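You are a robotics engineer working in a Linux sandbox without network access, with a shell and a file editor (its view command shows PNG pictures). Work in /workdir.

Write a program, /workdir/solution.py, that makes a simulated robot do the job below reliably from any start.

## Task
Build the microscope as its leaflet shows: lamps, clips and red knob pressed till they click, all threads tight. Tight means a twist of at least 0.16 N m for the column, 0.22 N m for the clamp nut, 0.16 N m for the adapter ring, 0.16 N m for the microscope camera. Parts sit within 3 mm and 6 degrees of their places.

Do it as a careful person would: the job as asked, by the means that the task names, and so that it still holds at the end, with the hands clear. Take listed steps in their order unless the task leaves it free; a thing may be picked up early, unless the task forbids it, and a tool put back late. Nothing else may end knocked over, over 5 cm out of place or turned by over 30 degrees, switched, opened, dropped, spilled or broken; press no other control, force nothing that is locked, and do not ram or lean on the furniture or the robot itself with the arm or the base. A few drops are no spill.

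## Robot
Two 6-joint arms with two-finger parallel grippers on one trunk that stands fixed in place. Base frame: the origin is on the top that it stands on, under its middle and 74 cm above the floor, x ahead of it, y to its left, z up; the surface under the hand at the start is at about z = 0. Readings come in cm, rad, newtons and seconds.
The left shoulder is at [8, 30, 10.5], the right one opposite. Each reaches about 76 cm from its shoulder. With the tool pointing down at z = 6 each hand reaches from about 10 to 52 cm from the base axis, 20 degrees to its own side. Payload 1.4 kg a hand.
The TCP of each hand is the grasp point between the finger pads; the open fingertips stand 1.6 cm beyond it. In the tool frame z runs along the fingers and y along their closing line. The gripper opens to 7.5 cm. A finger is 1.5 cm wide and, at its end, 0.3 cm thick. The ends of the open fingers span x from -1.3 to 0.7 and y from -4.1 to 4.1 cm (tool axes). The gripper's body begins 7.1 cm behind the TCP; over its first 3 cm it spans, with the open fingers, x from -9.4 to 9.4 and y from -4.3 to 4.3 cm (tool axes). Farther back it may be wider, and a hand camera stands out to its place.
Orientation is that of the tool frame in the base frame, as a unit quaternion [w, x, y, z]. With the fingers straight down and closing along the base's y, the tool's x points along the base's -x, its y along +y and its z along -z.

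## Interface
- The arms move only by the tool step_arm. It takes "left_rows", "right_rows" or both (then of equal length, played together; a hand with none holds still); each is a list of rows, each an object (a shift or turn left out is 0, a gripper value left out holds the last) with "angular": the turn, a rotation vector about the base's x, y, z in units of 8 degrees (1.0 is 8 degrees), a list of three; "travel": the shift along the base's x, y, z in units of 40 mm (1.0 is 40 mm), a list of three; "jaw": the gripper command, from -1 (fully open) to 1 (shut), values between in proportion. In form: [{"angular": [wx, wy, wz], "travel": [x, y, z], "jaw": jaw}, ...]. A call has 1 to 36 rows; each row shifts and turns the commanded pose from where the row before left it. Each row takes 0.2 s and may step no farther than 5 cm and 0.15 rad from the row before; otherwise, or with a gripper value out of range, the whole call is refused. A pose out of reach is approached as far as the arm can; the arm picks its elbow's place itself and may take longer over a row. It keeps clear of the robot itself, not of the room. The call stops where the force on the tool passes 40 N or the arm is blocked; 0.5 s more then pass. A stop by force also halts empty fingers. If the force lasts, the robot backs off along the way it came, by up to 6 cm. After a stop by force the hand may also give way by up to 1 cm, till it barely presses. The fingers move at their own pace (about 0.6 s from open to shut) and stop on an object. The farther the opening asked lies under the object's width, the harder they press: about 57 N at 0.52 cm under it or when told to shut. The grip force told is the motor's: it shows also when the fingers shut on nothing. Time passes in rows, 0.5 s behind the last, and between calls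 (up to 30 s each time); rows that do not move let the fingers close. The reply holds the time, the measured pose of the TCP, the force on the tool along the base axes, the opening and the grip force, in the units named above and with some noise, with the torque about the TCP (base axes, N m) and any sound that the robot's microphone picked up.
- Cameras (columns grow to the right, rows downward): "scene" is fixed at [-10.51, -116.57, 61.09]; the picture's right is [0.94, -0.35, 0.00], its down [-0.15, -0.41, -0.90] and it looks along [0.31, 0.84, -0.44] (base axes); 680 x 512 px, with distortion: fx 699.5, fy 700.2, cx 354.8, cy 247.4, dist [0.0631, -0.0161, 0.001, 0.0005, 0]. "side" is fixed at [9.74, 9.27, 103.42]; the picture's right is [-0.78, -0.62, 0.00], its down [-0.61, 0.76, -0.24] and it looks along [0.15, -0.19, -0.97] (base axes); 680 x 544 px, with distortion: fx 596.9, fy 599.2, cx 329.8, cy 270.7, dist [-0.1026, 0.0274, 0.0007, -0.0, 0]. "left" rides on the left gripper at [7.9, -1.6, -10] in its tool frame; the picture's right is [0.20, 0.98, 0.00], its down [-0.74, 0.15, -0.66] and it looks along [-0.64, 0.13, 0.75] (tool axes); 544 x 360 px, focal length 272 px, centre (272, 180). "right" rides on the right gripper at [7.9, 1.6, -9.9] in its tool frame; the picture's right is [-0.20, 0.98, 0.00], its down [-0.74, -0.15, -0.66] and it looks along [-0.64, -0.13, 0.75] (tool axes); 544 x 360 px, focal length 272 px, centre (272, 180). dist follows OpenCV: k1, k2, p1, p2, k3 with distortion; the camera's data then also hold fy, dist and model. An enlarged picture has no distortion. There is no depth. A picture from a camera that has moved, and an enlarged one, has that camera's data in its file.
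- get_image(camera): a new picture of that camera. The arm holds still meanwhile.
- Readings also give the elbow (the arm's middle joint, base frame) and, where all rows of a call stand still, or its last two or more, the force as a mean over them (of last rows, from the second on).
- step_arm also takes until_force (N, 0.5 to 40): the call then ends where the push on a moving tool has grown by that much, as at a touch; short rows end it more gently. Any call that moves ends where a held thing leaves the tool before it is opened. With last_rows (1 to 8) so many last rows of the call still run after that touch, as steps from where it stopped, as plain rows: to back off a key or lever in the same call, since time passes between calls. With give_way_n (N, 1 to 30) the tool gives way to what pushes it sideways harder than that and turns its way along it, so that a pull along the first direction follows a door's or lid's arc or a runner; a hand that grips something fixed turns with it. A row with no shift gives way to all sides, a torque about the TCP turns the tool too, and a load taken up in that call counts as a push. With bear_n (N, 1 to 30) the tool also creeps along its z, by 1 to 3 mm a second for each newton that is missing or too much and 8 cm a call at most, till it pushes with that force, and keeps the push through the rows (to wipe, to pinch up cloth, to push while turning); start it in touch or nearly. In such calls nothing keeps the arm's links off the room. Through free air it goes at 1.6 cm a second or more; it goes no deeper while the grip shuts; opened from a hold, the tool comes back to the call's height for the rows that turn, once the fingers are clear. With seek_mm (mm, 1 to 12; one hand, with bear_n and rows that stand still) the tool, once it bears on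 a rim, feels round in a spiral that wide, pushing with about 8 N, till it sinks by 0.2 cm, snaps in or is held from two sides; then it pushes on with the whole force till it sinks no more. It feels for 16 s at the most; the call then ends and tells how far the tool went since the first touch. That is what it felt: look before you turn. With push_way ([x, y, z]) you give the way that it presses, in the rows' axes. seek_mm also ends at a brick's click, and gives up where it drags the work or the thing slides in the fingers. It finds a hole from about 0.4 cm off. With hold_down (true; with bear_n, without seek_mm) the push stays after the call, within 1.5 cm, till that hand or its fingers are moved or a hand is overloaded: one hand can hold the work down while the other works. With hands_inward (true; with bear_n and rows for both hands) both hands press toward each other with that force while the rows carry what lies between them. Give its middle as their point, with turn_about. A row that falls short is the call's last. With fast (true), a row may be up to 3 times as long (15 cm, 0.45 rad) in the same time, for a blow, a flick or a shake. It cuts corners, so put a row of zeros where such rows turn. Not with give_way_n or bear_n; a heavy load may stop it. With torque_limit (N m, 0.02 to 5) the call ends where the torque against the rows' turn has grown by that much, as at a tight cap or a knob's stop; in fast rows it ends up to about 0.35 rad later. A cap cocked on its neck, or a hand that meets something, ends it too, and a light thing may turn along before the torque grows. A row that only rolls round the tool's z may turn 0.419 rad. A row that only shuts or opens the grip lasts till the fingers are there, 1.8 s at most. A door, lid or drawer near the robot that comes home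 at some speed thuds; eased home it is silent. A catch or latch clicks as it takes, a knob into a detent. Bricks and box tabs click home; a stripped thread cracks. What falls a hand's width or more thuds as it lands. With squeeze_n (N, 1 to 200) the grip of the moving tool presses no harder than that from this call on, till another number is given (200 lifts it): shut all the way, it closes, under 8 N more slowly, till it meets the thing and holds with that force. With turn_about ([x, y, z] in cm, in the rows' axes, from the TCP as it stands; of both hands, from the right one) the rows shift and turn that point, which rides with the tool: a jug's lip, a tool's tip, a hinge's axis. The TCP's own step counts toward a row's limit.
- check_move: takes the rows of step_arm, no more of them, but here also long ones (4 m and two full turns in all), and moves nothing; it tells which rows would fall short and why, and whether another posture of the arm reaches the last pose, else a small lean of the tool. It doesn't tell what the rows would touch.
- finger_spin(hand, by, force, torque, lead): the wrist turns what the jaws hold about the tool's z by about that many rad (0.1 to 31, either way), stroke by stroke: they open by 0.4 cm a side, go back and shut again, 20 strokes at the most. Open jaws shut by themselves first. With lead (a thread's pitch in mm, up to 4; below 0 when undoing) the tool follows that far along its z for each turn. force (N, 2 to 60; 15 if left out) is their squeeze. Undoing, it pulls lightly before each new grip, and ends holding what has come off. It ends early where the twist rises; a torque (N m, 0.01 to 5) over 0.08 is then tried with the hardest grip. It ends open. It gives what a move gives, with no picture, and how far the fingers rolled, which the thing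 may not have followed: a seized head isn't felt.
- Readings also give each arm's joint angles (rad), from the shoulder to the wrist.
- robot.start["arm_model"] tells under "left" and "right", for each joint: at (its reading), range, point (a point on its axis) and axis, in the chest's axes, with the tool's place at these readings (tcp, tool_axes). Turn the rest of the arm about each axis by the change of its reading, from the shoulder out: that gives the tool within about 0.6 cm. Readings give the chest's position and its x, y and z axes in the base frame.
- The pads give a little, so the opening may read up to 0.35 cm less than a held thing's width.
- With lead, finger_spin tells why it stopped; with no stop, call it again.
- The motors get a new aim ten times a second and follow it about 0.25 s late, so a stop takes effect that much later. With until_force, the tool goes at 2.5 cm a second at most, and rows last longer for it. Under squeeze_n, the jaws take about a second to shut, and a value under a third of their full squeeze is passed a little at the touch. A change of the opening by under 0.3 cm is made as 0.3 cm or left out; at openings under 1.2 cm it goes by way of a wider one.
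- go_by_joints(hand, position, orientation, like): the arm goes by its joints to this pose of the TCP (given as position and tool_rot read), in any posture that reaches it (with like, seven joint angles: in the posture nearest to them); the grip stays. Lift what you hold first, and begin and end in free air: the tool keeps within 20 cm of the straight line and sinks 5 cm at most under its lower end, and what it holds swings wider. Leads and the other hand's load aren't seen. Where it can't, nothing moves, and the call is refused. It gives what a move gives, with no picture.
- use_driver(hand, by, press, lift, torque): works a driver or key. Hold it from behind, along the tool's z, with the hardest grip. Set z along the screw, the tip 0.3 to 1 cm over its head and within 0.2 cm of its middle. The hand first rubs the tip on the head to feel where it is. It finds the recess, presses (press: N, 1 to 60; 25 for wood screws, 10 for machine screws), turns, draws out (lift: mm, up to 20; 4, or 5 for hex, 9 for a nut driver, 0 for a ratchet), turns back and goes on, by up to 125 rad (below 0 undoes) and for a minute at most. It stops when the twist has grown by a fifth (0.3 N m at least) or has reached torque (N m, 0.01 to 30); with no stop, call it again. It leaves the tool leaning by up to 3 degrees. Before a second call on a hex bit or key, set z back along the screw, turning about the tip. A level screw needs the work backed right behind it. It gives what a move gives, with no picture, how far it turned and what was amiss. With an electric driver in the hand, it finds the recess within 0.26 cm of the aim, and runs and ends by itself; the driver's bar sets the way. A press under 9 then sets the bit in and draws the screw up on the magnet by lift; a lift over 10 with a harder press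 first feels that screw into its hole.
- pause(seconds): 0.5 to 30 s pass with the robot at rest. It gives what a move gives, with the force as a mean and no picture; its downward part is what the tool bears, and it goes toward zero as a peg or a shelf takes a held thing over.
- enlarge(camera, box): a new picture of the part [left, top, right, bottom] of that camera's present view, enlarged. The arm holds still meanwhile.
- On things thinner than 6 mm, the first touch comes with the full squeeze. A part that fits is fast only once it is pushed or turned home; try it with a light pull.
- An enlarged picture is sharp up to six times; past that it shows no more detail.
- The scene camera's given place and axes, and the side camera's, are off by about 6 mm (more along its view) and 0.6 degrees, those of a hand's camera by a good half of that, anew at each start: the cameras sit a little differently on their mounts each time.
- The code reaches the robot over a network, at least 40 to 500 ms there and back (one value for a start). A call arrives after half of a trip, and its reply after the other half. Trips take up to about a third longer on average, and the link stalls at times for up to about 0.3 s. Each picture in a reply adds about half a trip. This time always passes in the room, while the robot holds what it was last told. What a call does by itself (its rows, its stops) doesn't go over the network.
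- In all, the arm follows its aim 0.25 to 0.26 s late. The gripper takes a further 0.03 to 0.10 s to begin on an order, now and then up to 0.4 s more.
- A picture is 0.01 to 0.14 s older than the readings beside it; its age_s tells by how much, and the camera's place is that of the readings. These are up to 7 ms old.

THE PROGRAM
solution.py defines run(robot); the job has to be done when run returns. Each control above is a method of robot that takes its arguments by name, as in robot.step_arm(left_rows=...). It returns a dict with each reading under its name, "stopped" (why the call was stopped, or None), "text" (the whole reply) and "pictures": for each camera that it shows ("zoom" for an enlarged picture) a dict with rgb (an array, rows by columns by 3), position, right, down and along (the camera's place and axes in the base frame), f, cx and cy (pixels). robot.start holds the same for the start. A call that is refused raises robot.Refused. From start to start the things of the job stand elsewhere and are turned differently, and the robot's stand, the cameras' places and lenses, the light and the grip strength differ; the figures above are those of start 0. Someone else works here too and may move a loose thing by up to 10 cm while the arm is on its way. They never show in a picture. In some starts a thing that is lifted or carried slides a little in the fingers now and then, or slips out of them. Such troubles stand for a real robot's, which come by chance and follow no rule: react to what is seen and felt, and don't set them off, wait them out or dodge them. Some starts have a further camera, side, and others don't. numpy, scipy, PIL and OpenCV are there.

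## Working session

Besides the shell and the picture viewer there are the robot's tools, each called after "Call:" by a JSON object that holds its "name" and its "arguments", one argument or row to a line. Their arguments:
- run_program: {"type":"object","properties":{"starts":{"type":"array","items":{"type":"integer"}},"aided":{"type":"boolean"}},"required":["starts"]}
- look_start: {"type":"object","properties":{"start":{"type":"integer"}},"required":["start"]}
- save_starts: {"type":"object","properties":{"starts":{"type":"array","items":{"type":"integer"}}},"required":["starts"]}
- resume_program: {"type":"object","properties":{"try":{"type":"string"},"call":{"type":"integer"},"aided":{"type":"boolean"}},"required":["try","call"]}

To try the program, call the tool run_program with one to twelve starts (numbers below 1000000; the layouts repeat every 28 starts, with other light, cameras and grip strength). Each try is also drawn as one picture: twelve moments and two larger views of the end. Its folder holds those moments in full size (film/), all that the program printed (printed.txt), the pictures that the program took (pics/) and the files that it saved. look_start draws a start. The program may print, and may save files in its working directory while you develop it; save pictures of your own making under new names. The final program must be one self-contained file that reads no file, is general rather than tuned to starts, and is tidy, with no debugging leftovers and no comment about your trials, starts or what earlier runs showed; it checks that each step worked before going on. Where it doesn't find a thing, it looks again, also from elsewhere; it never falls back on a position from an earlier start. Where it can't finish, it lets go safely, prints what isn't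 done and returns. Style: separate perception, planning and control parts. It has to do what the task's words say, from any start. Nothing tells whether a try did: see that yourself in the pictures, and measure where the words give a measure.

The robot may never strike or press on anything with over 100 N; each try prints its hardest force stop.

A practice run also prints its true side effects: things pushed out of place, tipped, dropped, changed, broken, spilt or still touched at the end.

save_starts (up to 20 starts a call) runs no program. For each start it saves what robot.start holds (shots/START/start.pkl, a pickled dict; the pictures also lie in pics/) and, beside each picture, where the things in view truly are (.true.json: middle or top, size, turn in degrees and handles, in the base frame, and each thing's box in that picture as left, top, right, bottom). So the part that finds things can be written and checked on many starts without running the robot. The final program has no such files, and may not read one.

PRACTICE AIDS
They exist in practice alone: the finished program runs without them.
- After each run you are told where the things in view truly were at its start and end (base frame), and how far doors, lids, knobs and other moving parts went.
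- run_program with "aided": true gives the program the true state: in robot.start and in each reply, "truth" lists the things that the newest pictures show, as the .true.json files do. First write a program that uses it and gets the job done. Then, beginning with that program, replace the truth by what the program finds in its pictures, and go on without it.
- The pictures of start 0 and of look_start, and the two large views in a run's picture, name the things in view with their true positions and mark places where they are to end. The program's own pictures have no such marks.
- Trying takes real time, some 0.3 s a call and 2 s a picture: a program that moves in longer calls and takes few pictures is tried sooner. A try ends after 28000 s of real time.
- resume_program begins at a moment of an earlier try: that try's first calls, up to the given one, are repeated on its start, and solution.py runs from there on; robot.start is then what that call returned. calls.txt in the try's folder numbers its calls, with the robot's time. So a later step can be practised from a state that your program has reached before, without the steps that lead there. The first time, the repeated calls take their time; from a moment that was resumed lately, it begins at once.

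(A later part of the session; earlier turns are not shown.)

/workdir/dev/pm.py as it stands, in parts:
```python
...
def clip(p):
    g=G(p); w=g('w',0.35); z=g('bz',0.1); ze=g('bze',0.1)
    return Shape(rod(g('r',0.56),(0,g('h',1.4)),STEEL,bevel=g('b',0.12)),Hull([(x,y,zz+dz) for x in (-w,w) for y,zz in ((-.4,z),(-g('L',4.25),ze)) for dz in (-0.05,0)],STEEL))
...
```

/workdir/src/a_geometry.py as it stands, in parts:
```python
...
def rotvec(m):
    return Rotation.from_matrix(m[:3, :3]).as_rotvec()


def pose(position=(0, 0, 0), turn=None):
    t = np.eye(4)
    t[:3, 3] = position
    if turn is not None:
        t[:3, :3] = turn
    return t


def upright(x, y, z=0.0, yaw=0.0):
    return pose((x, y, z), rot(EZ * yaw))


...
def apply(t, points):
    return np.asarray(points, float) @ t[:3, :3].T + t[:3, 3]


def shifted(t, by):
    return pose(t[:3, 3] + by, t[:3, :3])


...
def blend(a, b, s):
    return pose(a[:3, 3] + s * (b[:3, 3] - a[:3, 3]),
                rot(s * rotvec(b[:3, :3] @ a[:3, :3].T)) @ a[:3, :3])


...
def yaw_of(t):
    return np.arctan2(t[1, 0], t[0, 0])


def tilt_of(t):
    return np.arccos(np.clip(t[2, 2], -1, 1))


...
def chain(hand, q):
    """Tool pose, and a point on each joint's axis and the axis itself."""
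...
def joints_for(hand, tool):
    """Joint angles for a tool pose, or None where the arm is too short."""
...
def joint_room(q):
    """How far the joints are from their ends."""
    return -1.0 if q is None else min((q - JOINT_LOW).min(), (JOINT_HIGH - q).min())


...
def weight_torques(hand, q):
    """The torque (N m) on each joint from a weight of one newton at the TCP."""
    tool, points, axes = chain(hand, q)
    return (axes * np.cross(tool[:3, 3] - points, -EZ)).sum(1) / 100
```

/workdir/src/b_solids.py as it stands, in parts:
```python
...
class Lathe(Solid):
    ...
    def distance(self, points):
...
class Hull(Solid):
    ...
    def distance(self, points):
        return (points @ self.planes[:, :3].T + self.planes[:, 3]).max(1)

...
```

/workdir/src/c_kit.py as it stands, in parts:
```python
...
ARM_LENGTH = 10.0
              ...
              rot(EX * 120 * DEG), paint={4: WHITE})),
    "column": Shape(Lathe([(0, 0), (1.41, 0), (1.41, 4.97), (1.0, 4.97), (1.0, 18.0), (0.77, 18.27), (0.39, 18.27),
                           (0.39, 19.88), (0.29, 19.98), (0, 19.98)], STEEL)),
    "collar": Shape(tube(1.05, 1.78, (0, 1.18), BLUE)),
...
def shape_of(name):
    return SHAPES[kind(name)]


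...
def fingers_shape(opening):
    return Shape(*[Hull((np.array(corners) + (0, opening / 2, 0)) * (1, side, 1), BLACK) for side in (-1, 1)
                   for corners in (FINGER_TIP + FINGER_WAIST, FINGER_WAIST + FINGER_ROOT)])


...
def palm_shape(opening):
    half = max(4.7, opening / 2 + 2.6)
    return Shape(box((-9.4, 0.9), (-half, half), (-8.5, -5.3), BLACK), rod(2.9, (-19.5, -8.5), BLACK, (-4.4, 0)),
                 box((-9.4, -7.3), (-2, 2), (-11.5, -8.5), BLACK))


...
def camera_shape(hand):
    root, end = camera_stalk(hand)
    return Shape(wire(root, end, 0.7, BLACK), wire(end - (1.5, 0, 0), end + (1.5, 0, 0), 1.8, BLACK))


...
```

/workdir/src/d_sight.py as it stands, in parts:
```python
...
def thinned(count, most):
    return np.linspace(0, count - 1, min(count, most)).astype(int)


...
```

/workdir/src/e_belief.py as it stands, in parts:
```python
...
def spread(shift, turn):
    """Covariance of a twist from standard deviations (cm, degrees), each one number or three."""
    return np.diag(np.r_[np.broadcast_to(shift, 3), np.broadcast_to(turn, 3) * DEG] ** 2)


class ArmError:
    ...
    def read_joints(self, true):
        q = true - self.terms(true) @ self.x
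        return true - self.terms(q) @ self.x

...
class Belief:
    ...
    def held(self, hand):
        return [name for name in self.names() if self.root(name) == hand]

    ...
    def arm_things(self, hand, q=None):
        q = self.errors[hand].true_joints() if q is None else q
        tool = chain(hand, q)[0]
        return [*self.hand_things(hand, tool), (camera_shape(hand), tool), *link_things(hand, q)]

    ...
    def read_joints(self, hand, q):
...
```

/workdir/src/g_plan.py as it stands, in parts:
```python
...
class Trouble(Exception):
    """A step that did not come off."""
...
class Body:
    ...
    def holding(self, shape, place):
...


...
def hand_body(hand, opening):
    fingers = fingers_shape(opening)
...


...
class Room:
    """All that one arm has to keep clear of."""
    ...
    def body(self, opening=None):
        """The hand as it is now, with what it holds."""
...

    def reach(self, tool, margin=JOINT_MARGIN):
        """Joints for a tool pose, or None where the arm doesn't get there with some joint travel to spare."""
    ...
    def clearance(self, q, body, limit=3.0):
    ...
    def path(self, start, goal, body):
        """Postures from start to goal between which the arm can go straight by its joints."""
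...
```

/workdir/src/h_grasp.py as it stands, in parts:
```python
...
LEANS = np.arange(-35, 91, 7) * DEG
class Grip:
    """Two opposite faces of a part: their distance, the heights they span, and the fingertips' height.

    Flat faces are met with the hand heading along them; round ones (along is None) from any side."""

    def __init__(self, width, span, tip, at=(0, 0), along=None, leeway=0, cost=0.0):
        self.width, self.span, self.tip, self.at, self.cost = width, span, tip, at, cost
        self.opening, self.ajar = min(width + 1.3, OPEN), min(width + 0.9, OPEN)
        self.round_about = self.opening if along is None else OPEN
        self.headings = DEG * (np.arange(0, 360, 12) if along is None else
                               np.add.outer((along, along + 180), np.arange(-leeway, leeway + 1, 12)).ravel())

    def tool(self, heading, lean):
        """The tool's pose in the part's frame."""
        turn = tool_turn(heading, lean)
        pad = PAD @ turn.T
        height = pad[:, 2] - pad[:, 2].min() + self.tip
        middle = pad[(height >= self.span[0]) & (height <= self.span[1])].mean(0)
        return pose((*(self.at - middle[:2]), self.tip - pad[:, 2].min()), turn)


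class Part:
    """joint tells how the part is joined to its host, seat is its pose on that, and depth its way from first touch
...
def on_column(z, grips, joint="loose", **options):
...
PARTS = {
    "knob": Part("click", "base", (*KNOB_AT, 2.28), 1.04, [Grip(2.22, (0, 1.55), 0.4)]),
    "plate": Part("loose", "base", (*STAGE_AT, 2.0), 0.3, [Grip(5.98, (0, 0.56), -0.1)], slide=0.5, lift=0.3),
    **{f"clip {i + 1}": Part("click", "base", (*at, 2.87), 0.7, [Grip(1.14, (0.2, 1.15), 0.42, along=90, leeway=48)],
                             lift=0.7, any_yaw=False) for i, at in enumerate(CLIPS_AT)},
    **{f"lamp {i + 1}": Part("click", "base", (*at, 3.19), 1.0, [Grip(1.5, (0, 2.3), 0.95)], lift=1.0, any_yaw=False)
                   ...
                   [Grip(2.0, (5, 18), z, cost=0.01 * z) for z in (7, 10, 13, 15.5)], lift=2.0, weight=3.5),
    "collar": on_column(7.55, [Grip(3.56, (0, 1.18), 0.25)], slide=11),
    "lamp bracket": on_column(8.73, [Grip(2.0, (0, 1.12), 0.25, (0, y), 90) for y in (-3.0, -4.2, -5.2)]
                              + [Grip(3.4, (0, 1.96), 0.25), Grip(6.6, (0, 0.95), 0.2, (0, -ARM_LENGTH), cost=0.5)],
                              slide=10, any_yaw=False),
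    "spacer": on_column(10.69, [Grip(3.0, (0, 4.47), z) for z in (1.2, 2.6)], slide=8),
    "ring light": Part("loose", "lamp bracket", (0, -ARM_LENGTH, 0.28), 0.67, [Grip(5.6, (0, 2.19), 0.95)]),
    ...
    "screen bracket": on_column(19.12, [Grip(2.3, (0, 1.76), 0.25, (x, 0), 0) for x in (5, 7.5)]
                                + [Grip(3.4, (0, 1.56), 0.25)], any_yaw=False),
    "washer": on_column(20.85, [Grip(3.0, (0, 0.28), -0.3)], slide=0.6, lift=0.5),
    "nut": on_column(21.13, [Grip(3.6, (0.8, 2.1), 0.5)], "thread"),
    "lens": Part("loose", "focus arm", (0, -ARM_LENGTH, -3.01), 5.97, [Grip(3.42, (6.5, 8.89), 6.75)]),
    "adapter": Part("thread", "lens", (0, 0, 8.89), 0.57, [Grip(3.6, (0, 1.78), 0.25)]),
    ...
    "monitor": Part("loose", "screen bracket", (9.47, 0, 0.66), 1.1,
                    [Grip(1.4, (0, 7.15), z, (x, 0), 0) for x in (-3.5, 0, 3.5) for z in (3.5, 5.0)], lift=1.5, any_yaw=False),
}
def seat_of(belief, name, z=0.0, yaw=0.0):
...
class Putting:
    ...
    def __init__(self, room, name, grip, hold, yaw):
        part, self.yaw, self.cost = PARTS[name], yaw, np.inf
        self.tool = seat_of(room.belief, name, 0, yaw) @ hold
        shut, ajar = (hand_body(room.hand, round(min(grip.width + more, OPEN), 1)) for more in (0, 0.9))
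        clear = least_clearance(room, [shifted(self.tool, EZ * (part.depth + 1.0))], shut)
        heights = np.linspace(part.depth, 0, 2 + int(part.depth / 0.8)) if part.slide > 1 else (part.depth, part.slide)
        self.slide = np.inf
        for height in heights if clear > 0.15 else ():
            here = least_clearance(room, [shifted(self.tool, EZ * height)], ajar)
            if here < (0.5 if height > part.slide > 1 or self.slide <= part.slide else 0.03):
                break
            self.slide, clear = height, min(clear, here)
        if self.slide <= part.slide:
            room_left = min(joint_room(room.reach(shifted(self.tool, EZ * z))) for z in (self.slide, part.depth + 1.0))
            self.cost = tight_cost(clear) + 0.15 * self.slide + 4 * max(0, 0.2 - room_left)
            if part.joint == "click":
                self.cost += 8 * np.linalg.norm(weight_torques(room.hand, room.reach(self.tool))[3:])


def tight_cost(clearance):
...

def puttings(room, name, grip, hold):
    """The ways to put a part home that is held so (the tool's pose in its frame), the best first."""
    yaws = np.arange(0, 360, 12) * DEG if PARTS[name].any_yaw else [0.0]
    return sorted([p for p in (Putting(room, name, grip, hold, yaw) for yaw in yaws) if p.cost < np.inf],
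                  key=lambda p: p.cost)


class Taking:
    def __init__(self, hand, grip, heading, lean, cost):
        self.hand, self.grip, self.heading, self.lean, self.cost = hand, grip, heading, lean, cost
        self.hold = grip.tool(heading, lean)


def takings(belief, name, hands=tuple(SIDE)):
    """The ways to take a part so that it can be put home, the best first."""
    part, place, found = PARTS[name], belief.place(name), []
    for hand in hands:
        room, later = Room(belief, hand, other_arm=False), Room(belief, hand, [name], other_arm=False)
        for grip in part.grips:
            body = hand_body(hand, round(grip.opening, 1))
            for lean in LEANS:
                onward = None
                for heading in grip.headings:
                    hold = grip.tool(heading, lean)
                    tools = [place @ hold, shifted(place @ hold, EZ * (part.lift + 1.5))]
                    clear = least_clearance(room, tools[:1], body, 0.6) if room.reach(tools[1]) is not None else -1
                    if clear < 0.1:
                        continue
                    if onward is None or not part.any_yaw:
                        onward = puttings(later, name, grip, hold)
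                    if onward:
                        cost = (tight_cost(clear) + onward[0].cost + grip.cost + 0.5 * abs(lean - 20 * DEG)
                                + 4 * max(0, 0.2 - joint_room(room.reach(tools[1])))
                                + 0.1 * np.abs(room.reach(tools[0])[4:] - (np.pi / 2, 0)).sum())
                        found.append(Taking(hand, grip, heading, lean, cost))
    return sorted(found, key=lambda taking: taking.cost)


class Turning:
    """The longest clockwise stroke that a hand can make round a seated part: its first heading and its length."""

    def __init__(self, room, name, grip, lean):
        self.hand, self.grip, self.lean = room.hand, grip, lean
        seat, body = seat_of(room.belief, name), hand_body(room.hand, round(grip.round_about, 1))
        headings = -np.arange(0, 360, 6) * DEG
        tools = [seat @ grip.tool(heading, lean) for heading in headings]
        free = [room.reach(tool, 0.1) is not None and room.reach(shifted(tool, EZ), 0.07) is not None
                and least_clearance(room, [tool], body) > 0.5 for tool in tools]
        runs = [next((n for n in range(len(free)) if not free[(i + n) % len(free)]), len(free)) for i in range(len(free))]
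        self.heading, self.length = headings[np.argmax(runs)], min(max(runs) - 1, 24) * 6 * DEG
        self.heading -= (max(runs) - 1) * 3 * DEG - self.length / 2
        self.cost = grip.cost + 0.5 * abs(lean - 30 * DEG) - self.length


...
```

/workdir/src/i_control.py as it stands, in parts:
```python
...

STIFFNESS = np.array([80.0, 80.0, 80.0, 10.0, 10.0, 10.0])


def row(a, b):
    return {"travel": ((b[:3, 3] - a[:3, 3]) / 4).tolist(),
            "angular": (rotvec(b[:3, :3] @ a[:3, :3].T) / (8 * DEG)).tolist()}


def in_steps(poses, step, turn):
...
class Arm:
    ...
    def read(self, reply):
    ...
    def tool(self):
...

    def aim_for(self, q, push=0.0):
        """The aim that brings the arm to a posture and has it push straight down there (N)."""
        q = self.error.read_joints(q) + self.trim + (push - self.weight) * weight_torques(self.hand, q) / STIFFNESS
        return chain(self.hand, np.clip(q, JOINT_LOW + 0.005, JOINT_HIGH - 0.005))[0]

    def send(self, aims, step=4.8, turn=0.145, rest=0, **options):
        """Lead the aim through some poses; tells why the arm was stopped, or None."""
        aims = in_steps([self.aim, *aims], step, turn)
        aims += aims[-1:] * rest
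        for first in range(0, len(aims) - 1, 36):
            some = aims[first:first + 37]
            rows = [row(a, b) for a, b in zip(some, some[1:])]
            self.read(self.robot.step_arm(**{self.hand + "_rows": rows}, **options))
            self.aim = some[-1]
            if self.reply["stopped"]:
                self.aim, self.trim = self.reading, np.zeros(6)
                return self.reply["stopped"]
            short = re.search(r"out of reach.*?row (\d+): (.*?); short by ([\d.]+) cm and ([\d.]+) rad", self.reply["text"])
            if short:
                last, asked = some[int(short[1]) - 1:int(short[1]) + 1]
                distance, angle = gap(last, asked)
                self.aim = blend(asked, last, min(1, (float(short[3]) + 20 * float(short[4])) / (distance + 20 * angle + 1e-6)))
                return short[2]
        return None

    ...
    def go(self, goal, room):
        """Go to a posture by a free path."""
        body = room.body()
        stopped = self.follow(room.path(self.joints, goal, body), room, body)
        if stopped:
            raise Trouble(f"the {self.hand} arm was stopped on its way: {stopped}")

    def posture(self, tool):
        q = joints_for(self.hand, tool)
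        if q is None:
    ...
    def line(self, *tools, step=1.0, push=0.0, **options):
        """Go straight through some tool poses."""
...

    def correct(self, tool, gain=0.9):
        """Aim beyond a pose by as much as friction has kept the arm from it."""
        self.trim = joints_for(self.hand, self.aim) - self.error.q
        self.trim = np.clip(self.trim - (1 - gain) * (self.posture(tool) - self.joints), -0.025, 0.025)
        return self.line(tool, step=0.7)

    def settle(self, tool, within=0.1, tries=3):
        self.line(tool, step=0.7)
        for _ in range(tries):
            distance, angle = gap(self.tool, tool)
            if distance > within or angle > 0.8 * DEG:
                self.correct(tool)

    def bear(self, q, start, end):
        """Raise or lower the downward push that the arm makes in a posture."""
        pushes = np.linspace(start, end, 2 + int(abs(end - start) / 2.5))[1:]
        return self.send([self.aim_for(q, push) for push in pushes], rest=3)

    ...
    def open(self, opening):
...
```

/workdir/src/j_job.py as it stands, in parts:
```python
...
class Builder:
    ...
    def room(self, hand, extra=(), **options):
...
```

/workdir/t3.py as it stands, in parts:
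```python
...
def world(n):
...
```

```bash
cd /workdir
python - <<'EOF'
p='src/c_kit.py'; s=open(p).read()
s=s.replace('''(1.0, 4.97), (1.0, 18.0), (0.77, 18.27), (0.39, 18.27),
                           (0.39, 19.88), (0.29, 19.98), (0, 19.98)]''','''(1.0, 4.97), (1.0, 17.98), (0.7, 18.28), (0.38, 18.28),
                           (0.38, 19.86), (0.3, 19.98), (0, 19.98)]''')
open(p,'w').write(s)

p='src/i_control.py'; s=open(p).read()
a=s.index('    def aim_for(self'); b=s.index('    def send(self')
s=s[:a]+'''    def aim_for(self, q, push=0.0):
        """The aim that brings the arm to a posture and has it push straight down there (N)."""
        q = self.error.read_joints(q) + (push - self.weight) * weight_torques(self.hand, q) / STIFFNESS
        aim = chain(self.hand, q)[0]
        trimmed = joints_for(self.hand, pose(aim[:3, 3] + self.trim[:3], rot(self.trim[3:]) @ aim[:3, :3]))
        return chain(self.hand, np.clip(q if trimmed is None else trimmed, JOINT_LOW + 0.005, JOINT_HIGH - 0.005))[0]

'''+s[b:]
a=s.index('    def correct(self'); b=s.index('    def settle(self')
s=s[:a]+'''    def correct(self, tool, gain=0.9):
        """Aim beyond a pose by as much as friction has kept the arm from it."""
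        self.trim = np.zeros(6)
        trim = offset(self.aim, self.aim_for(self.joints)) - (1 - gain) * offset(tool, self.tool)
        self.trim = np.clip(trim, -MOST_TRIM, MOST_TRIM)
        self.line(tool, step=0.7)

    def relax(self):
        """Stop pushing and bearing, and stay."""
        self.weight, self.trim = 0.0, np.zeros(6)
        self.send([self.aim_for(self.joints)], step=1.2)

    def wiggle(self, tool, radius, push):
        circle = [radius * np.array([np.cos(a), np.sin(a), 0]) for a in np.arange(13) * np.pi / 3]
        self.line(*[shifted(tool, by) for by in circle], tool, push=push, rest=1)

'''+s[b:]
s=s.replace('''STIFFNESS = np.array([80.0, 80.0, 80.0, 10.0, 10.0, 10.0])
''','''STIFFNESS = np.array([80.0, 80.0, 80.0, 10.0, 10.0, 10.0])
MOST_TRIM = np.array([0.9, 0.9, 1.3, 0.05, 0.05, 0.05])


def offset(a, b):
    """Shift and turn from pose b to pose a, along the base's axes."""
    return np.r_[a[:3, 3] - b[:3, 3], rotvec(a[:3, :3] @ b[:3, :3].T)]
''')
s=s.replace('''            raise Trouble(f"the {self.hand} arm was stopped on its way: {stopped}")
''','''            raise Trouble(f"the {self.hand} arm was stopped on its way: {stopped}")
        if not self.belief.held(self.hand):
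            self.aim = blend(self.aim, self.reading, 0.5)
''')
s=s.replace('''        """Go to a posture by a free path."""''','''        """Go to a posture by a free path.  Where an empty hand comes to rest tells where the robot truly aims."""''')
open(p,'w').write(s)

p='src/h_grasp.py'; s=open(p).read()
a=s.index('    "collar": on_column'); b=s.index('    "lens": Part')
s=s[:a]+'''    "collar": on_column(7.57, [Grip(3.56, (0, 1.18), 0.15)], slide=11),
    "lamp bracket": on_column(8.77, [Grip(3.4, (0, 1.96), 0.2)], slide=10, any_yaw=False),
    "spacer": on_column(10.77, [Grip(3.0, (0, 4.47), z) for z in (1.2, 2.6)], slide=8),
    "ring light": Part("loose", "lamp bracket", (0, -ARM_LENGTH, 0.28), 0.67, [Grip(5.6, (0, 2.19), 0.95)]),
    "focus arm": on_column(15.27, [Grip(3.6, (0, 3.96), z) for z in (0.8, 2.0)], slide=3, any_yaw=False, weight=2.0),
    "screen bracket": on_column(19.27, [Grip(3.4, (0, 1.56), 0.2)], any_yaw=False),
    "washer": on_column(20.87, [Grip(3.0, (0, 0.28), -0.3)], slide=0.6, lift=0.5),
    "nut": on_column(21.17, [Grip(3.6, (0.8, 2.1), 0.5)], "thread"),
'''+s[b:]
a=s.index('class Taking:'); b=s.index('class Turning:')
s=s[:a]+'''class Taking:
    """One way for a hand to hold a part."""

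    def __init__(self, hand, grip, heading, lean):
        self.hand, self.grip, self.heading, self.lean = hand, grip, heading, lean
        self.hold, self.body = grip.tool(heading, lean), hand_body(hand, round(grip.opening, 1))

    def cost_at(self, room, place, lift):
        """The cost of taking the part at a place and lifting it; infinite where that can't be done."""
        low, high = room.reach(place @ self.hold), room.reach(shifted(place @ self.hold, EZ * lift))
        clear = -1 if low is None or high is None else room.clearance(low, self.body, 0.6)
        if clear < 0.1:
            return np.inf
        return (tight_cost(clear) + self.grip.cost + 0.5 * abs(self.lean - 20 * DEG) + 4 * max(0, 0.2 - joint_room(high))
                + 0.1 * np.abs(low[4:] - (np.pi / 2, 0)).sum())


@lru_cache(4)
def all_takings(name):
    return [Taking(hand, grip, heading, lean)
            for hand in SIDE for grip in PARTS[name].grips for lean in LEANS for heading in grip.headings]


def ranked(pairs):
    """The (cost, choice) pairs that are possible, the cheapest first."""
    return sorted([pair for pair in pairs if pair[0] < np.inf], key=lambda pair: pair[0])


class Planner:
    """Chooses how to get one part from where it is to its seat."""

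    def __init__(self, belief, name):
        self.belief, self.name, self.part, self.onward = belief, name, PARTS[name], {}
        self.rooms = {hand: Room(belief, hand, other_arm=False) for hand in SIDE}
        self.without = {hand: Room(belief, hand, [name], other_arm=False) for hand in SIDE}

    def onward_cost(self, taking):
        key = taking.hand, taking.grip, taking.lean, self.part.any_yaw or taking.heading
        if key not in self.onward:
            ways = puttings(self.without[taking.hand], self.name, taking.grip, taking.hold)
            self.onward[key] = ways[0].cost if ways else np.inf
        return self.onward[key]

    def pickings(self, lift):
        place = self.belief.place(self.name)
        return ranked((t.cost_at(self.rooms[t.hand], place, lift), t) for t in all_takings(self.name))

    def direct(self):
        """Holds that serve from where the part lies all the way to its seat."""
        return ranked((cost + self.onward_cost(t), t) for cost, t in self.pickings(self.part.lift + 1.5))

    def in_place(self):
        """Holds for setting right a part that is on its host already."""
        seat = seat_of(self.belief, self.name, 0, self.part.any_yaw * yaw_of(self.belief.local[self.name]))
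        return ranked((cost + t.cost_at(self.without[t.hand], seat, 0)
                       + press_cost(self.without[t.hand], self.part, seat @ t.hold), t) for cost, t in self.pickings(0))

    def detour(self, firsts, spots):
        """(hold, place): where to set the part aside with one of the first holds, so as to take it anew."""
        fitting = ranked((self.onward_cost(t), t) for t in all_takings(self.name) if t.lean < 50 * DEG)
        seconds = [fitting[i] for i in thinned(min(len(fitting), 400), 60)]
        skin, tree = shape_of(self.name).skin(1.0), self.without["left"].trees[0][0]
        found = []
        for spot in spots:
            for yaw in np.arange(0, 360, 30) * DEG:
                place = upright(*spot, 0, yaw)
                if tree.query(apply(place, skin), distance_upper_bound=4)[0].min() > 3:
                    down = ranked((cost + t.cost_at(self.without[t.hand], place, 3), t) for cost, t in firsts)
                    up = ranked((cost + t.cost_at(self.without[t.hand], place, 3), t) for cost, t in seconds if down)
                    found += [(down[0][0] + up[0][0] + 2 / len(up), (down[0][1], place))] if up else []
            if len(found) > 25:
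                break
        return ranked(found)


'''+s[b:]
s=s.replace('''            self.cost = tight_cost(clear) + 0.15 * self.slide + 4 * max(0, 0.2 - room_left)
            if part.joint == "click":
                self.cost += 8 * np.linalg.norm(weight_torques(room.hand, room.reach(self.tool))[3:])
''','''            self.cost = (tight_cost(clear) + 0.15 * self.slide + 4 * max(0, 0.2 - room_left)
                         + press_cost(room, part, self.tool))
''')
s=s.replace('''def puttings(room''','''def press_cost(room, part, tool):
    """A press is firmest where it leaves the soft wrist unloaded."""
    q = room.reach(tool) if part.joint == "click" else None
    return 0.0 if q is None else 8 * np.linalg.norm(weight_torques(room.hand, q)[3:])


def puttings(room''')
open(p,'w').write(s)
EOF
sed -n 1,200p t3.py; sed -n 1,30p dev/show.py
```

```text
import sys; sys.path.insert(0,'dev')
from show import *
from h_grasp import *
import pickle
def world(n):
    T=truth(n); b=Belief(); s=pickle.load(open(f'shots/{n}/start.pkl','rb'))
    for h in SIDE: b.read_joints(h,np.delete(s[h+'_joint angles'],2))
    off={'lamp bracket':(0,5.8),'focus arm':(0,5.4),'screen bracket':(-6.87,0)}
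    for k in ON_TABLE:
        t=T.get(NAMES.get(k,k))
        if t: b.put(k,upright(*t['centre'][:2],0,t['yaw']*DEG)@upright(*off.get(k,(0,0))),spread(.1,1))
    t=T['stage plate']; b.put('tray',upright(*t['centre'][:2],0,t['yaw']*DEG)@upright(-2,7),spread(.1,1))
    for k,l in ON_TRAY.items(): b.put(k,l,spread(.1,1),'tray')
    for k,p in (('nut',(30,27)),('adapter',(22,28)),('camera',(16,17))): b.put(k,upright(*p,0,.3),spread(.1,1))
    return b
if __name__=='__main__':
  for n in map(int,sys.argv[1:]):
    b=world(n); print('start',n)
    for k,p in PARTS.items():
        t0=time.time(); ts=takings(b,k); s=f'{k} {time.time()-t0:.1f}s n={len(ts)}'
        for h in SIDE:
            for t in [t for t in ts if t.hand==h][:1]:
                pu=puttings(Room(b,h,[k],other_arm=False),k,t.grip,t.hold)[0]; z=pu.tool[:3,1]
                s+=f' | {h} c{t.cost:.1f} g{p.grips.index(t.grip)} lean {t.lean/DEG:.0f} hd {wrap(t.heading+yaw_of(b.place(k)))/DEG:.0f}->{wrap(np.arctan2(z[1],z[0])-np.pi/2)/DEG:.0f} slide {pu.slide:.1f}'
        print(s); b.put(k,p.seat,spread(.1,1),'base')
import sys,time,pickle,json,glob; sys.path[:0]=['/workdir','/workdir/dev','/workdir/src']
from rec import *
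from f_find import *
from mont import mont
np.set_printoptions(suppress=True,precision=2,linewidth=200)
NAMES={'base':'microscope base','knob':'dimmer knob','spacer':'spacer tube','lens':'zoom lens'}
def truth(n):
    T={}
    for f in glob.glob(f'shots/{n}/pics/*.true.json'):
        for t in json.load(open(f))['things']: T[t['name']]=t
    return T
def draw(v,things,scale=1):
    im=cv2.resize(v.rgb[:,:,::-1].copy(),None,fx=scale,fy=scale,interpolation=cv2.INTER_CUBIC)
    for i,(sh,pl) in enumerate(things):
        o=Outline(v,sh,pl,[t for j,t in enumerate(things) if j!=i],most=600)
        if not len(o.points): continue
        px=v.project(apply(pl,o.points)); d=o.match(px,2)
        for p,e in zip(px,d): cv2.circle(im,tuple((((p+.5)*scale-.5)*16).round().astype(int).tolist()),12,(0,255,0) if abs(e)<1 else (255,0,255),-1,cv2.LINE_AA,4)
    return im
```

```bash
cd /workdir && python - <<'EOF'
s=open('t3.py').read()
s=s[:s.index("if __name__")]+'''def spots(b,k):
    g=np.mgrid[16:45:4,-30:27:4].reshape(2,-1).T; p=b.place(k)[:2,3]
    return g[np.argsort(np.linalg.norm(g-(.5*p+(13,-3)),axis=1))]
if __name__=='__main__':
  only=[a for a in sys.argv[1:] if not a.isdigit()]
  for n in [int(a) for a in sys.argv[1:] if a.isdigit()]:
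    b=world(n); s=f'{n}:'
    for k,p in PARTS.items():
        if not only or k in only:
            t0=time.time(); P=Planner(b,k); ts=P.direct()
            if ts:
                c,t=ts[0]; pu=puttings(P.without[t.hand],k,t.grip,t.hold)[0]
                s+=f' | {k} {len(ts)} {t.hand[0]}{t.lean/DEG:.0f} c{c:.1f}'+(f' s{pu.slide:.1f}' if pu.slide>1 else '')
            else:
                F=P.pickings(p.lift+1.5); D=P.detour([F[i] for i in thinned(min(len(F),200),30)],spots(b,k))
                s+=f' | {k} DETOUR {len(F)} {len(D)}'
                if D:
                    c,(t,pl)=D[0]; old=b.local[k],b.parent[k]; b.put(k,pl,spread(.1,1)); c2,t2=Planner(b,k).direct()[0]
                    s+=f' {t.hand[0]}{t.lean/DEG:.0f} {pl[:2,3]} {yaw_of(pl)/DEG:.0f} {t2.hand[0]}{t2.lean/DEG:.0f} c{c:.1f}/{c2:.1f} {time.time()-t0:.0f}s'
        b.put(k,p.seat,spread(.1,1),p.host)
    print(s,flush=True)
'''
open('t3.py','w').write(s)
EOF
(python t3.py 0 1 2 3 4 5 collar 'lamp bracket' 'focus arm' 'screen bracket' monitor > v/a.txt &  python t3.py 6 7 8 9 10 11 collar 'lamp bracket' 'focus arm' 'screen bracket' monitor > v/b.txt; wait); cat v/a.txt v/b.txt
```

```text
0: | collar DETOUR 5 0 | lamp bracket DETOUR 88 0 | focus arm 22 r42 c0.8 | screen bracket DETOUR 7 0 | monitor DETOUR 95 0Traceback (most recent call last):
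  File "/workdir/t3.py", line 33, in <module>
    c,(t,pl)=D[0]; old=b.local[k],b.parent[k]; b.put(k,pl,spread(.1,1)); c2,t2=Planner(b,k).direct()[0]
                                                                               ~~~~~~~~~~~~~~~~~~~~~^^^
IndexError: list index out of range
Traceback (most recent call last):
  File "/workdir/t3.py", line 33, in <module>
    c,(t,pl)=D[0]; old=b.local[k],b.parent[k]; b.put(k,pl,spread(.1,1)); c2,t2=Planner(b,k).direct()[0]
                                                                               ~~~~~~~~~~~~~~~~~~~~~^^^
IndexError: list index out of range
```

```bash
cd /workdir && python - <<'EOF'
p='src/h_grasp.py'; s=open(p).read()
s=s.replace('''    return [Taking(hand, grip, heading, lean)
            for hand in SIDE for grip in PARTS[name].grips for lean in LEANS for heading in grip.headings]
''','''    """The holds in which the open hand is clear of the part itself."""
    takings = [Taking(hand, grip, heading, lean)
               for hand in SIDE for grip in PARTS[name].grips for lean in LEANS for heading in grip.headings]
    return [t for t in takings if shape_of(name).distance(inv(t.hold), t.body.points, 0.5) > 0.3]
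''')
open(p,'w').write(s)
EOF
cat > t9.py <<'EOF'
from t3 import *
n,k=int(sys.argv[1]),sys.argv[2]; b=world(n)
for kk,p in PARTS.items():
    if kk==k: break
    b.put(kk,p.seat,spread(.1,1),p.host)
P=Planner(b,k); pick={t for c,t in P.pickings(PARTS[k].lift+1.5)}; A=all_takings(k)
for g in PARTS[k].grips[:int(sys.argv[3]) if len(sys.argv)>3 else 9]:
  print(g.at,g.tip,'headings',(g.headings/DEG).round().astype(int)[[0,-1]])
  for lean in LEANS[2:-2]:
    s='%3.0f '%(lean/DEG)
    for h in SIDE:
        T={t.heading:t for t in A if t.hand==h and t.grip is g and t.lean==lean}
        s+=''.join(' ' if a not in T else '.po#'[(T[a] in pick)+2*int(P.onward_cost(T[a])<np.inf)] for a in g.headings)+' | '
    print(s)
EOF
python t9.py 0 'lamp bracket'; python t9.py 0 'screen bracket'; python t9.py 0 monitor 0
```

```text
(0, 0) 0.2 headings [  0 348]
-21       ..pp           ...p      |       ....           pp..      | 
-14      ..pppp         .....p     |      ......         ppp...     | 
 -7      .ppppp         .....p     |      ......         ppp...     | 
  0      .ppppp         .....p     |      .pp...         ppp...     | 
  7      .ppppp         .....p     |      .ppppp         pp....     | 
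 14     pppppppp        ......     |     pppppppp        pp....     | 
 21     ........        ......     |     ........        ......     | 
 28     ........        ......     |     ........        ......     | 
 35     ........        ......     |     ....oooo        ......     | 
 42     ........        ......     |     ..oooooo        ......     | 
 49     ooo ....        ......     |     ..oo ooo        ......     | 
 56      o   ..         ......     |      oo   o         ......     | 
 63       o o.          ......     |       oo o          ......     | 
 70          .          ......     |       o             ......     | 
(0, 0) 0.2 headings [  0 348]
-21 ..           .....           . | ..           .....           . | 
-14 ...          .....          p. | ...          .....          .. | 
 -7 ....         p....         ... | ....         .....         ... | 
  0 ....         .....         ... | ....         .....         ... | 
  7 ...          ...p.          .p | ...          .....          .. | 
 14 ....        .......        ... | ....        .......        ... | 
 21 ....        .......        ... | ....        .......        ... | 
 28 ....        .......        ... | ....        .......        ... | 
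 35 ...         .......         .. | ...         o......         .. | 
 42 ...         ..  ...         .. | ...         oo.  ..         .. | 
 49 .ooo        ..  ...        ... | ....        ooo  ..        ... | 
 56 ooo          .  ..          .. | ...          oo  .          .. | 
 63 ooo             .           .o | ...           o             .. | 
 70 ooo             .           .o | ...           o             .. | 
```

```bash
cd /workdir && sed -i 's/\[Grip(3.56, (0, 1.18), 0.15)\]/[Grip(3.56, (0, 1.18), 0.25)]/; s/Grip(3.4, (0, 1.96), 0.2)\]/Grip(3.4, (0, 1.96), 0.25)]/; s/Grip(3.4, (0, 1.56), 0.2)\]/Grip(3.4, (0, 1.56), 0.25)]/' src/h_grasp.py && python - <<'EOF'
s=open('t9.py').read()
s=s.replace("for lean in LEANS[2:-2]:","for lean in LEANS[5:-2]:")
open('t9.py','w').write(s)
EOF
python t9.py 0 'lamp bracket' | sed -n 4,9p; cat > t10.py <<'EOF'
from t3 import *
k='monitor'
for n in map(int,sys.argv[1:]):
    b=world(n)
    for kk,p in PARTS.items():
        if kk==k: break
        b.put(kk,p.seat,spread(.1,1),p.host)
    P=Planner(b,k); pick={t for c,t in P.pickings(3)}; s=f'{n} base {b.place("base")[:2,3]} {yaw_of(b.place("base"))/DEG:.0f} mon {b.place(k)[:2,3]} {yaw_of(b.place(k))/DEG:.0f}'
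    for h in SIDE:
        for hd in (0,np.pi):
            T=[t for t in all_takings(k) if t.hand==h and abs(t.heading-hd)<.1]
            f=lambda L: f'{min(t.lean for t in L)/DEG:.0f}..{max(t.lean for t in L)/DEG:.0f}({len(L)})' if L else '-'
            s+=f' | {h[0]}{hd/DEG:.0f} pick {f([t for t in T if t in pick])} put {f([t for t in T if P.onward_cost(t)<np.inf])}'
    print(s)
EOF
python t10.py 0 1 2 3 4 5 6 7 8 9 10 11
```

```text
 14     pppppppp        ......     |     pppppppp        pp....     | 
 21     pppppppp        ......     |     pppppppp        p.....     | 
 28     pppppppp        ......     |     .ppppppp        p.....     | 
 35     ..pppppp        ......     |     ...p####        ......     | 
 42     ..pppppp        ......     |     ..o#####        ......     | 
 49     ooo ....        ......     |     ..oo ooo        ......     | 
0 base [37.6 -6.6] -84 mon [ 40.83 -38.88] -75 | l0 pick - put 63..84(6) | l180 pick - put - | r0 pick -14..63(66) put - | r180 pick -35..7(29) put -
1 base [32.2 -7.7] -97 mon [ 47.4 -43.8] -90 | l0 pick - put 63..84(6) | l180 pick - put - | r0 pick -7..63(53) put - | r180 pick -35..14(35) put 56..63(2)
2 base [33.8 -8.3] -91 mon [ 37.63 -43.26] -107 | l0 pick - put 63..84(6) | l180 pick - put - | r0 pick -35..63(74) put - | r180 pick -35..49(62) put -
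3 base [33.1 -7.3] -83 mon [ 37.31 -42.63] -98 | l0 pick - put 56..84(9) | l180 pick - put - | r0 pick -35..63(75) put - | r180 pick -35..35(55) put -
4 base [37.1 -7.4] -83 mon [ 39.56 -42.18] -102 | l0 pick - put 63..84(6) | l180 pick - put - | r0 pick -35..63(73) put - | r180 pick -35..42(58) put -
5 base [28.3 -7. ] -91 mon [ 41.17 -39.28] -81 | l0 pick - put 56..84(10) | l180 pick - put - | r0 pick -21..63(64) put - | r180 pick -35..21(37) put 63..63(1)
6 base [34.8 -6.7] -96 mon [ 45.69 -42.07] -94 | l0 pick - put 70..84(5) | l180 pick - put - | r0 pick -14..63(62) put - | r180 pick -35..21(42) put 63..63(1)
7 base [35.1 -7.1] -83 mon [ 48.32 -39.23] -89 | l0 pick - put 63..84(7) | l180 pick - put - | r0 pick -14..63(54) put - | r180 pick -35..14(34) put -
8 base [38.  -6.9] -99 mon [ 46.51 -41.43] -98 | l0 pick - put 77..84(3) | l180 pick - put - | r0 pick -21..63(57) put - | r180 pick -35..28(46) put 63..63(1)
9 base [28.9 -5.9] -94 mon [ 36.19 -42.36] -100 | l0 pick - put 56..84(10) | l180 pick - put - | r0 pick -35..63(76) put - | r180 pick -35..35(55) put 49..63(3)
10 base [36.8 -7.1] -97 mon [ 37.79 -42.07] -94 | l0 pick - put 70..84(4) | l180 pick - put - | r0 pick -28..63(70) put - | r180 pick -35..28(48) put 63..63(1)
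11 base [34.8 -5.9] -89 mon [ 45.46 -41.54] -92 | l0 pick - put 63..84(7) | l180 pick - put - | r0 pick -14..63(63) put - | r180 pick -35..21(43) put -
```

```bash
cd /workdir && sed -i 's/^LEANS = .*/LEANS = np.arange(-84, 91, 7) * DEG/' src/h_grasp.py && python t10.py 0 1 2 3 4 5 6 7 8 9 10 11 | sed 's/l180 pick - put - | //'
```

```text
0 base [37.6 -6.6] -84 mon [ 40.83 -38.88] -75 | l0 pick - put 63..84(6) | r0 pick -14..63(66) put - | r180 pick -63..7(38) put -
1 base [32.2 -7.7] -97 mon [ 47.4 -43.8] -90 | l0 pick - put 63..84(6) | r0 pick -7..63(53) put - | r180 pick -49..14(40) put 56..63(2)
2 base [33.8 -8.3] -91 mon [ 37.63 -43.26] -107 | l0 pick - put 63..84(6) | r0 pick -42..63(75) put - | r180 pick -49..49(65) put -
3 base [33.1 -7.3] -83 mon [ 37.31 -42.63] -98 | l0 pick - put 56..84(9) | r0 pick -35..63(75) put - | r180 pick -49..35(58) put -
4 base [37.1 -7.4] -83 mon [ 39.56 -42.18] -102 | l0 pick - put 63..84(6) | r0 pick -35..63(73) put - | r180 pick -49..42(61) put -
5 base [28.3 -7. ] -91 mon [ 41.17 -39.28] -81 | l0 pick - put 56..84(10) | r0 pick -21..63(64) put - | r180 pick -42..21(38) put 63..63(1)
6 base [34.8 -6.7] -96 mon [ 45.69 -42.07] -94 | l0 pick - put 70..84(5) | r0 pick -14..63(62) put -63..-63(1) | r180 pick -49..21(46) put 63..63(1)
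7 base [35.1 -7.1] -83 mon [ 48.32 -39.23] -89 | l0 pick - put 63..84(7) | r0 pick -14..63(54) put - | r180 pick -42..14(35) put -
8 base [38.  -6.9] -99 mon [ 46.51 -41.43] -98 | l0 pick - put 77..84(3) | r0 pick -21..63(57) put -63..-63(1) | r180 pick -49..28(49) put 63..63(1)
9 base [28.9 -5.9] -94 mon [ 36.19 -42.36] -100 | l0 pick - put 56..84(10) | r0 pick -35..63(76) put -63..-63(1) | r180 pick -49..35(60) put 49..63(3)
10 base [36.8 -7.1] -97 mon [ 37.79 -42.07] -94 | l0 pick - put 70..84(4) | r0 pick -28..63(70) put -63..-63(1) | r180 pick -49..28(50) put 63..63(1)
11 base [34.8 -5.9] -89 mon [ 45.46 -41.54] -92 | l0 pick - put 63..84(7) | r0 pick -14..63(63) put - | r180 pick -49..21(47) put -
```

```bash
cd /workdir && cat > t10.py <<'EOF'
from t3 import *
k='monitor'
PARTS[k].grips=[Grip(1.4,(0,7.15),z,(x,0),0) for x in (-4.3,-2,0,2,4.3) for z in (1.5,2.5,3.5,4.5,5.5)]
for n in map(int,sys.argv[1:]):
    b=world(n)
    for kk,p in PARTS.items():
        if kk==k: break
        b.put(kk,p.seat,spread(.1,1),p.host)
    P=Planner(b,k); print(f'{n} base {b.place("base")[:2,3]} {yaw_of(b.place("base"))/DEG:.0f}')
    for h in SIDE:
        for hd in (0,np.pi):
            s=''
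            for g in PARTS[k].grips:
                L=[t.lean/DEG for t in all_takings(k) if t.hand==h and abs(t.heading-hd)<.1 and t.grip is g and P.onward_cost(t)<np.inf]
                if L: s+=f' {g.at[0]}/{g.tip}:{min(L):.0f}..{max(L):.0f}'
            if s: print('   ',h,round(hd/DEG),s)
EOF
python t10.py 0 2 6 8 9; python - <<'EOF'
import sys; sys.path.insert(0,'/workdir')
from t3 import *
print(' '.join('%d:%.0f,%.0f,%.0f'%(n,*world(n).place('base')[:2,3],yaw_of(world(n).place('base'))/DEG) for n in range(28)))
EOF
```

```text
0 base [37.6 -6.6] -84
    left 0  -4.3/1.5:63..63 -4.3/2.5:63..70 -4.3/3.5:63..77 -4.3/4.5:63..84 -4.3/5.5:70..84 -2/1.5:63..63 -2/2.5:63..70 -2/3.5:70..84 -2/4.5:70..84 -2/5.5:70..84
2 base [33.8 -8.3] -91
    left 0  -4.3/1.5:63..63 -4.3/2.5:63..70 -4.3/3.5:63..77 -4.3/4.5:63..84 -4.3/5.5:70..84 -2/1.5:63..63 -2/2.5:63..70 -2/3.5:63..84 -2/4.5:70..84 -2/5.5:70..84
6 base [34.8 -6.7] -96
    left 0  -4.3/1.5:63..63 -4.3/2.5:63..70 -4.3/3.5:70..77 -4.3/4.5:70..84 -4.3/5.5:70..84 -2/1.5:63..63 -2/2.5:70..70 -2/3.5:70..84 -2/4.5:70..84 -2/5.5:70..84
    right 180  -4.3/4.5:56..56 -4.3/5.5:63..63
8 base [38.  -6.9] -99
    left 0  -4.3/2.5:70..70 -4.3/3.5:77..77 -4.3/4.5:77..84 -4.3/5.5:77..84 -2/3.5:77..84 -2/4.5:77..84 -2/5.5:77..84
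    right 0  2/2.5:-84..-56 2/3.5:-84..-63 2/4.5:-84..-70 2/5.5:-84..-77
    right 180  -4.3/4.5:56..56 -4.3/5.5:63..63 -2/5.5:63..63 2/1.5:63..84 2/2.5:70..84 2/3.5:77..84
9 base [28.9 -5.9] -94
    left 0  -4.3/1.5:49..63 -4.3/2.5:49..70 -4.3/3.5:56..77 -4.3/4.5:56..84 -4.3/5.5:56..84 -2/1.5:56..63 -2/2.5:56..70 -2/3.5:56..84 -2/4.5:56..84 -2/5.5:63..84 0/5.5:63..63
    right 180  -4.3/3.5:49..49 -4.3/4.5:49..56 -4.3/5.5:56..63 -2/4.5:56..56 -2/5.5:63..63
0:38,-7,-84 1:32,-8,-97 2:34,-8,-91 3:33,-7,-83 4:37,-7,-83 5:28,-7,-91 6:35,-7,-96 7:35,-7,-83 8:38,-7,-99 9:29,-6,-94 10:37,-7,-97 11:35,-6,-89 12:36,-6,-92 13:29,-8,-86 14:35,-6,-86 15:32,-10,-90 16:36,-8,-87 17:30,-7,-86 18:34,-7,-87 19:32,-11,-88 20:30,-8,-90 21:30,-6,-89 22:29,-7,-86 23:31,-6,-87 24:29,-7,-95 25:29,-17,-94 26:36,-7,-95 27:32,-7,-98
```

```bash
cd /workdir && python - <<'EOF'
p='src/h_grasp.py'; s=open(p).read()
s=s.replace('''    Flat faces are met with the hand heading along them; round ones (along is None) from any side."""

    def __init__(self, width, span, tip, at=(0, 0), along=None, leeway=0, cost=0.0):
        self.width, self.span, self.tip, self.at, self.cost = width, span, tip, at, cost
''','''    Flat faces are met with the hand heading along them; round ones (along is None) from any side.
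    A spare grip serves to move the part about, but not to put it home."""

    def __init__(self, width, span, tip, at=(0, 0), along=None, leeway=0, cost=0.0, spare=False):
        self.width, self.span, self.tip, self.at, self.cost, self.spare = width, span, tip, at, cost, spare
''')
s=s.replace('''[Grip(3.4, (0, 1.96), 0.25)], slide=10, any_yaw=False),''','''[Grip(3.4, (0, 1.96), 0.25),
                                     Grip(6.6, (0, 0.95), 0.25, (0, -ARM_LENGTH), cost=0.5, spare=True)],
                              slide=10, any_yaw=False),''')
s=s.replace('''for z in (0.8, 2.0)], slide=3, any_yaw=False, weight=2.0),''','''for z in (0.8, 2.0)]
                           + [Grip(5.2, (0, 2.96), 0.8, (0, -ARM_LENGTH), cost=0.5, spare=True)],
                           slide=3, any_yaw=False, weight=2.0),''')
s=s.replace('''[Grip(3.4, (0, 1.56), 0.25)], any_yaw=False),''','''[Grip(3.4, (0, 1.56), 0.25)]
                                + [Grip(2.3, (0, 1.76), 0.25, (x, 0), 0, spare=True) for x in (7, 9.5, 12)], any_yaw=False),''')
s=s.replace('''[Grip(1.4, (0, 7.15), z, (x, 0), 0) for x in (-3.5, 0, 3.5) for z in (3.5, 5.0)], lift=1.5, any_yaw=False),''','''[Grip(1.4, (0, 7.15), z, (x, 0), 0, cost=0.05 * abs(x)) for x in (-4, -2, 0, 2, 4) for z in (2.5, 3.5, 4.5)],
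                    lift=1.5, any_yaw=False, weight=1.5),''')
s=s.replace('''    yaws = np.arange(0, 360, 12) * DEG if PARTS[name].any_yaw else [0.0]
''','''    yaws = [] if grip.spare else np.arange(0, 360, 12) * DEG if PARTS[name].any_yaw else [0.0]
''')
a=s.index('    def detour(self'); b=s.index('class Turning:')
s=s[:a]+'''    def finals(self, most, lowest=-np.inf):
        """Some good holds for putting the part home, in which no point of the hand is below a height on the part."""
        takings = [t for t in all_takings(self.name) if apply(t.hold, t.body.points)[:, 2].min() > lowest]
        return some_of(ranked((self.onward_cost(t), t) for t in takings), most)

    def best_at(self, choices, place, lift):
        return ranked((cost + t.cost_at(self.without[t.hand], place, lift), t) for cost, t in choices)

    def by_table(self, firsts, spots):
        """Ways to set the part aside with one of the first holds, so that it can be taken anew."""
        finals, found = self.finals(90, 0.13), []
        skin, tree = shape_of(self.name).skin(1.0), self.without["left"].trees[0][0]
        for spot in spots if finals else ():
            for yaw in np.arange(0, 360, 30) * DEG:
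                place = upright(*spot, 0, yaw)
                if tree.query(apply(place, skin), distance_upper_bound=4)[0].min() > 3:
                    down = self.best_at(firsts, place, 3)
                    up = self.best_at(finals, place, 3) if down else []
                    found += [(down[0][0] + up[0][0] + 2 / len(up), Detour(down[0][1], place))] if up else []
            if len(found) > 25:
                break
        return ranked(found)

    def by_hand(self, firsts):
        """Ways to pass the part from one of the first holds to the other hand."""
        finals, found, random = self.finals(12), [], np.random.default_rng(0)
        partners = {first: [(cost, t) for cost, t in finals if t.hand != first.hand and hands_apart(first, t) > 3.0]
                    for _, first in firsts}
        firsts = [(cost, first) for cost, first in firsts if partners[first]]
        for _ in range(1500 if firsts else 0):
            place = upright(*random.uniform((18, -32, 8, 0), (42, 26, 22, 2 * np.pi)))
            place = place @ pose(turn=rot(EY * random.uniform(-0.6, 0.6)))
            for cost, first in self.best_at([firsts[i] for i in random.permutation(len(firsts))[:6]], place, 1)[:1]:
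                for more, final in self.best_at(partners[first], place, 1)[:1]:
                    postures = {t.hand: joints_for(t.hand, place @ t.hold) for t in (first, final)}
                    clear = min(*[self.without[t.hand].clearance(postures[t.hand], t.body.holding(shape_of(self.name), inv(t.hold)))
                                  for t in (first, final)], arms_apart(self.belief, postures))
                    found += [(cost + more + 0.3 * tilt_of(place), Detour(first, place, final))] if clear > 2.9 else []
            if len(found) > 25:
                break
        return ranked(found)

    def detours(self, firsts, spots):
        return ranked(self.by_table(firsts, spots) + self.by_hand(firsts))


class Detour:
    """A change of hold: the first hold brings the part to a place, on the table or within the taker's reach."""

    def __init__(self, first, place, taker=None):
        self.first, self.place, self.taker = first, place, taker


def some_of(choices, most):
    """A sample of the better choices."""
    return [choices[i] for i in thinned(min(len(choices), 5 * most), most)]


def hands_apart(first, second):
    points = apply(inv(first.hold) @ second.hold, second.body.points)
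    opening = round(first.grip.opening, 1)
    return min(shape.distance(np.eye(4), points, 5.0)
               for shape in (fingers_shape(opening), palm_shape(opening), camera_shape(first.hand)))


def arms_apart(belief, postures):
    points = np.vstack([apply(place, shape.skin(1.3)) for shape, place in belief.arm_things("left", postures["left"])])
    return min(shape.distance(place, points, 5.0) for shape, place in belief.arm_things("right", postures["right"]))


'''+s[b:]
open(p,'w').write(s)
s=open('t3.py').read()
a=s.index("                F=P.pickings"); b=s.index("        b.put(k,p.seat")
s=s[:a]+'''                F=P.pickings(p.lift+1.5); s+=f' | {k} DETOUR {len(F)}'
                for D in (P.by_table(some_of(F,40),spots(b,k)),P.by_hand(some_of(F,40))):
                    if D:
                        c,d=D[0]; t=d.first; s+=f' [{len(D)} c{c:.1f} {t.hand[0]}{t.lean/DEG:.0f} {d.place[:3,3].round()}'+(f' {d.taker.hand[0]}{d.taker.lean/DEG:.0f}]' if d.taker else ']')
                    else: s+=' [-]'
                s+=f' {time.time()-t0:.0f}s'
'''+s[b:]
open('t3.py','w').write(s)
EOF
(python t3.py 0 1 2 3 4 5 collar 'lamp bracket' 'focus arm' 'screen bracket' monitor > v/a.txt &  python t3.py 6 7 8 9 10 11 collar 'lamp bracket' 'focus arm' 'screen bracket' monitor > v/b.txt; wait); cat v/a.txt v/b.txt | sed 's/\. */ /g;s/ bracket//g'
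```

```text
0: | collar 17 r35 c2 7 s7 9 | lamp 9 r35 c2 6 s6 9 | focus arm 19 r42 c0 8 | screen DETOUR 69 [26 c4 9 l14 [28 18 0 ]] [-] 4s | monitor DETOUR 246 [26 c4 4 r21 [ 40 -22 0 ]] [-] 5s
1: | collar 41 r35 c2 7 s7 9 | lamp 15 r35 c2 6 s6 9 | focus arm 20 r35 c0 7 | screen DETOUR 149 [27 c4 4 l14 [40 18 0 ]] [21 c3 3 r35 [26 4 13 ] l84] 5s | monitor DETOUR 225 [28 c3 8 r14 [ 20 -26 0 ]] [-] 4s
2: | collar 21 r35 c2 8 s7 9 | lamp 14 r35 c2 5 s6 9 | focus arm 23 r35 c0 7 | screen DETOUR 133 [27 c4 4 l14 [44 18 0 ]] [-] 4s | monitor DETOUR 327 [26 c4 4 r21 [16 -6 0 ]] [11 c3 1 r21 [19 -0 11 ] l77] 6s
3: | collar 44 r35 c2 7 s7 9 | lamp 15 r35 c2 6 s6 9 | focus arm 25 r35 c0 7 | screen 3 r42 c1 9 | monitor DETOUR 301 [27 c2 5 r21 [ 40 -26 0 ]] [-] 6s
4: | collar 13 r35 c2 7 s7 9 | lamp 10 r35 c2 6 s6 9 | focus arm 21 r42 c0 8 | screen 2 r42 c1 9 | monitor DETOUR 318 [27 c4 5 r14 [ 16 -10 0 ]] [7 c3 0 r21 [18 1 11 ] l84] 7s
5: | collar 62 r35 c2 7 s7 9 | lamp 18 r35 c2 6 s6 9 | focus arm 23 r35 c0 7 | screen 3 r42 c1 9 | monitor DETOUR 238 [28 c2 4 r21 [ 24 -22 0 ]] [-] 6s
6: | collar 43 r35 c2 7 s7 9 | lamp 11 r35 c2 5 s6 9 | focus arm 18 r42 c0 8 | screen 2 r42 c1 9 | monitor DETOUR 262 [26 c5 0 r7 [ 24 -22 0 ]] [-] 5s
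7: | collar 22 r35 c2 7 s7 9 | lamp 9 r35 c2 6 s6 9 | focus arm 23 r35 c0 7 | screen DETOUR 41 [26 c4 5 l14 [28 18 0 ]] [-] 4s | monitor DETOUR 220 [26 c3 0 r21 [ 20 -30 0 ]] [-] 5s
8: | collar 10 r35 c2 8 s7 9 | lamp 9 r35 c2 6 s6 9 | focus arm 15 r42 c0 8 | screen 1 r42 c1 9 | monitor DETOUR 258 [28 c4 9 r14 [ 24 -22 0 ]] [-] 5s
9: | collar 48 r35 c2 7 s7 9 | lamp 15 r35 c2 6 s6 9 | focus arm 23 r35 c0 7 | screen 2 l42 c2 0 | monitor DETOUR 315 [28 c2 4 r21 [ 28 -22 0 ]] [-] 4s
10: | collar 3 r35 c2 8 s7 9 | lamp 9 r35 c2 6 s6 9 | focus arm 18 r42 c0 8 | screen 1 r42 c1 9 | monitor DETOUR 288 [-] [1 c3 9 r-7 [ 20 -13 12 ] l84] 3s
11: | collar 16 r35 c2 7 s7 9 | lamp 10 r35 c2 6 s6 9 | focus arm 20 r42 c0 8 | screen 2 r42 c1 9 | monitor DETOUR 262 [26 c3 4 r21 [ 36 -22 0 ]] [-] 5s
```

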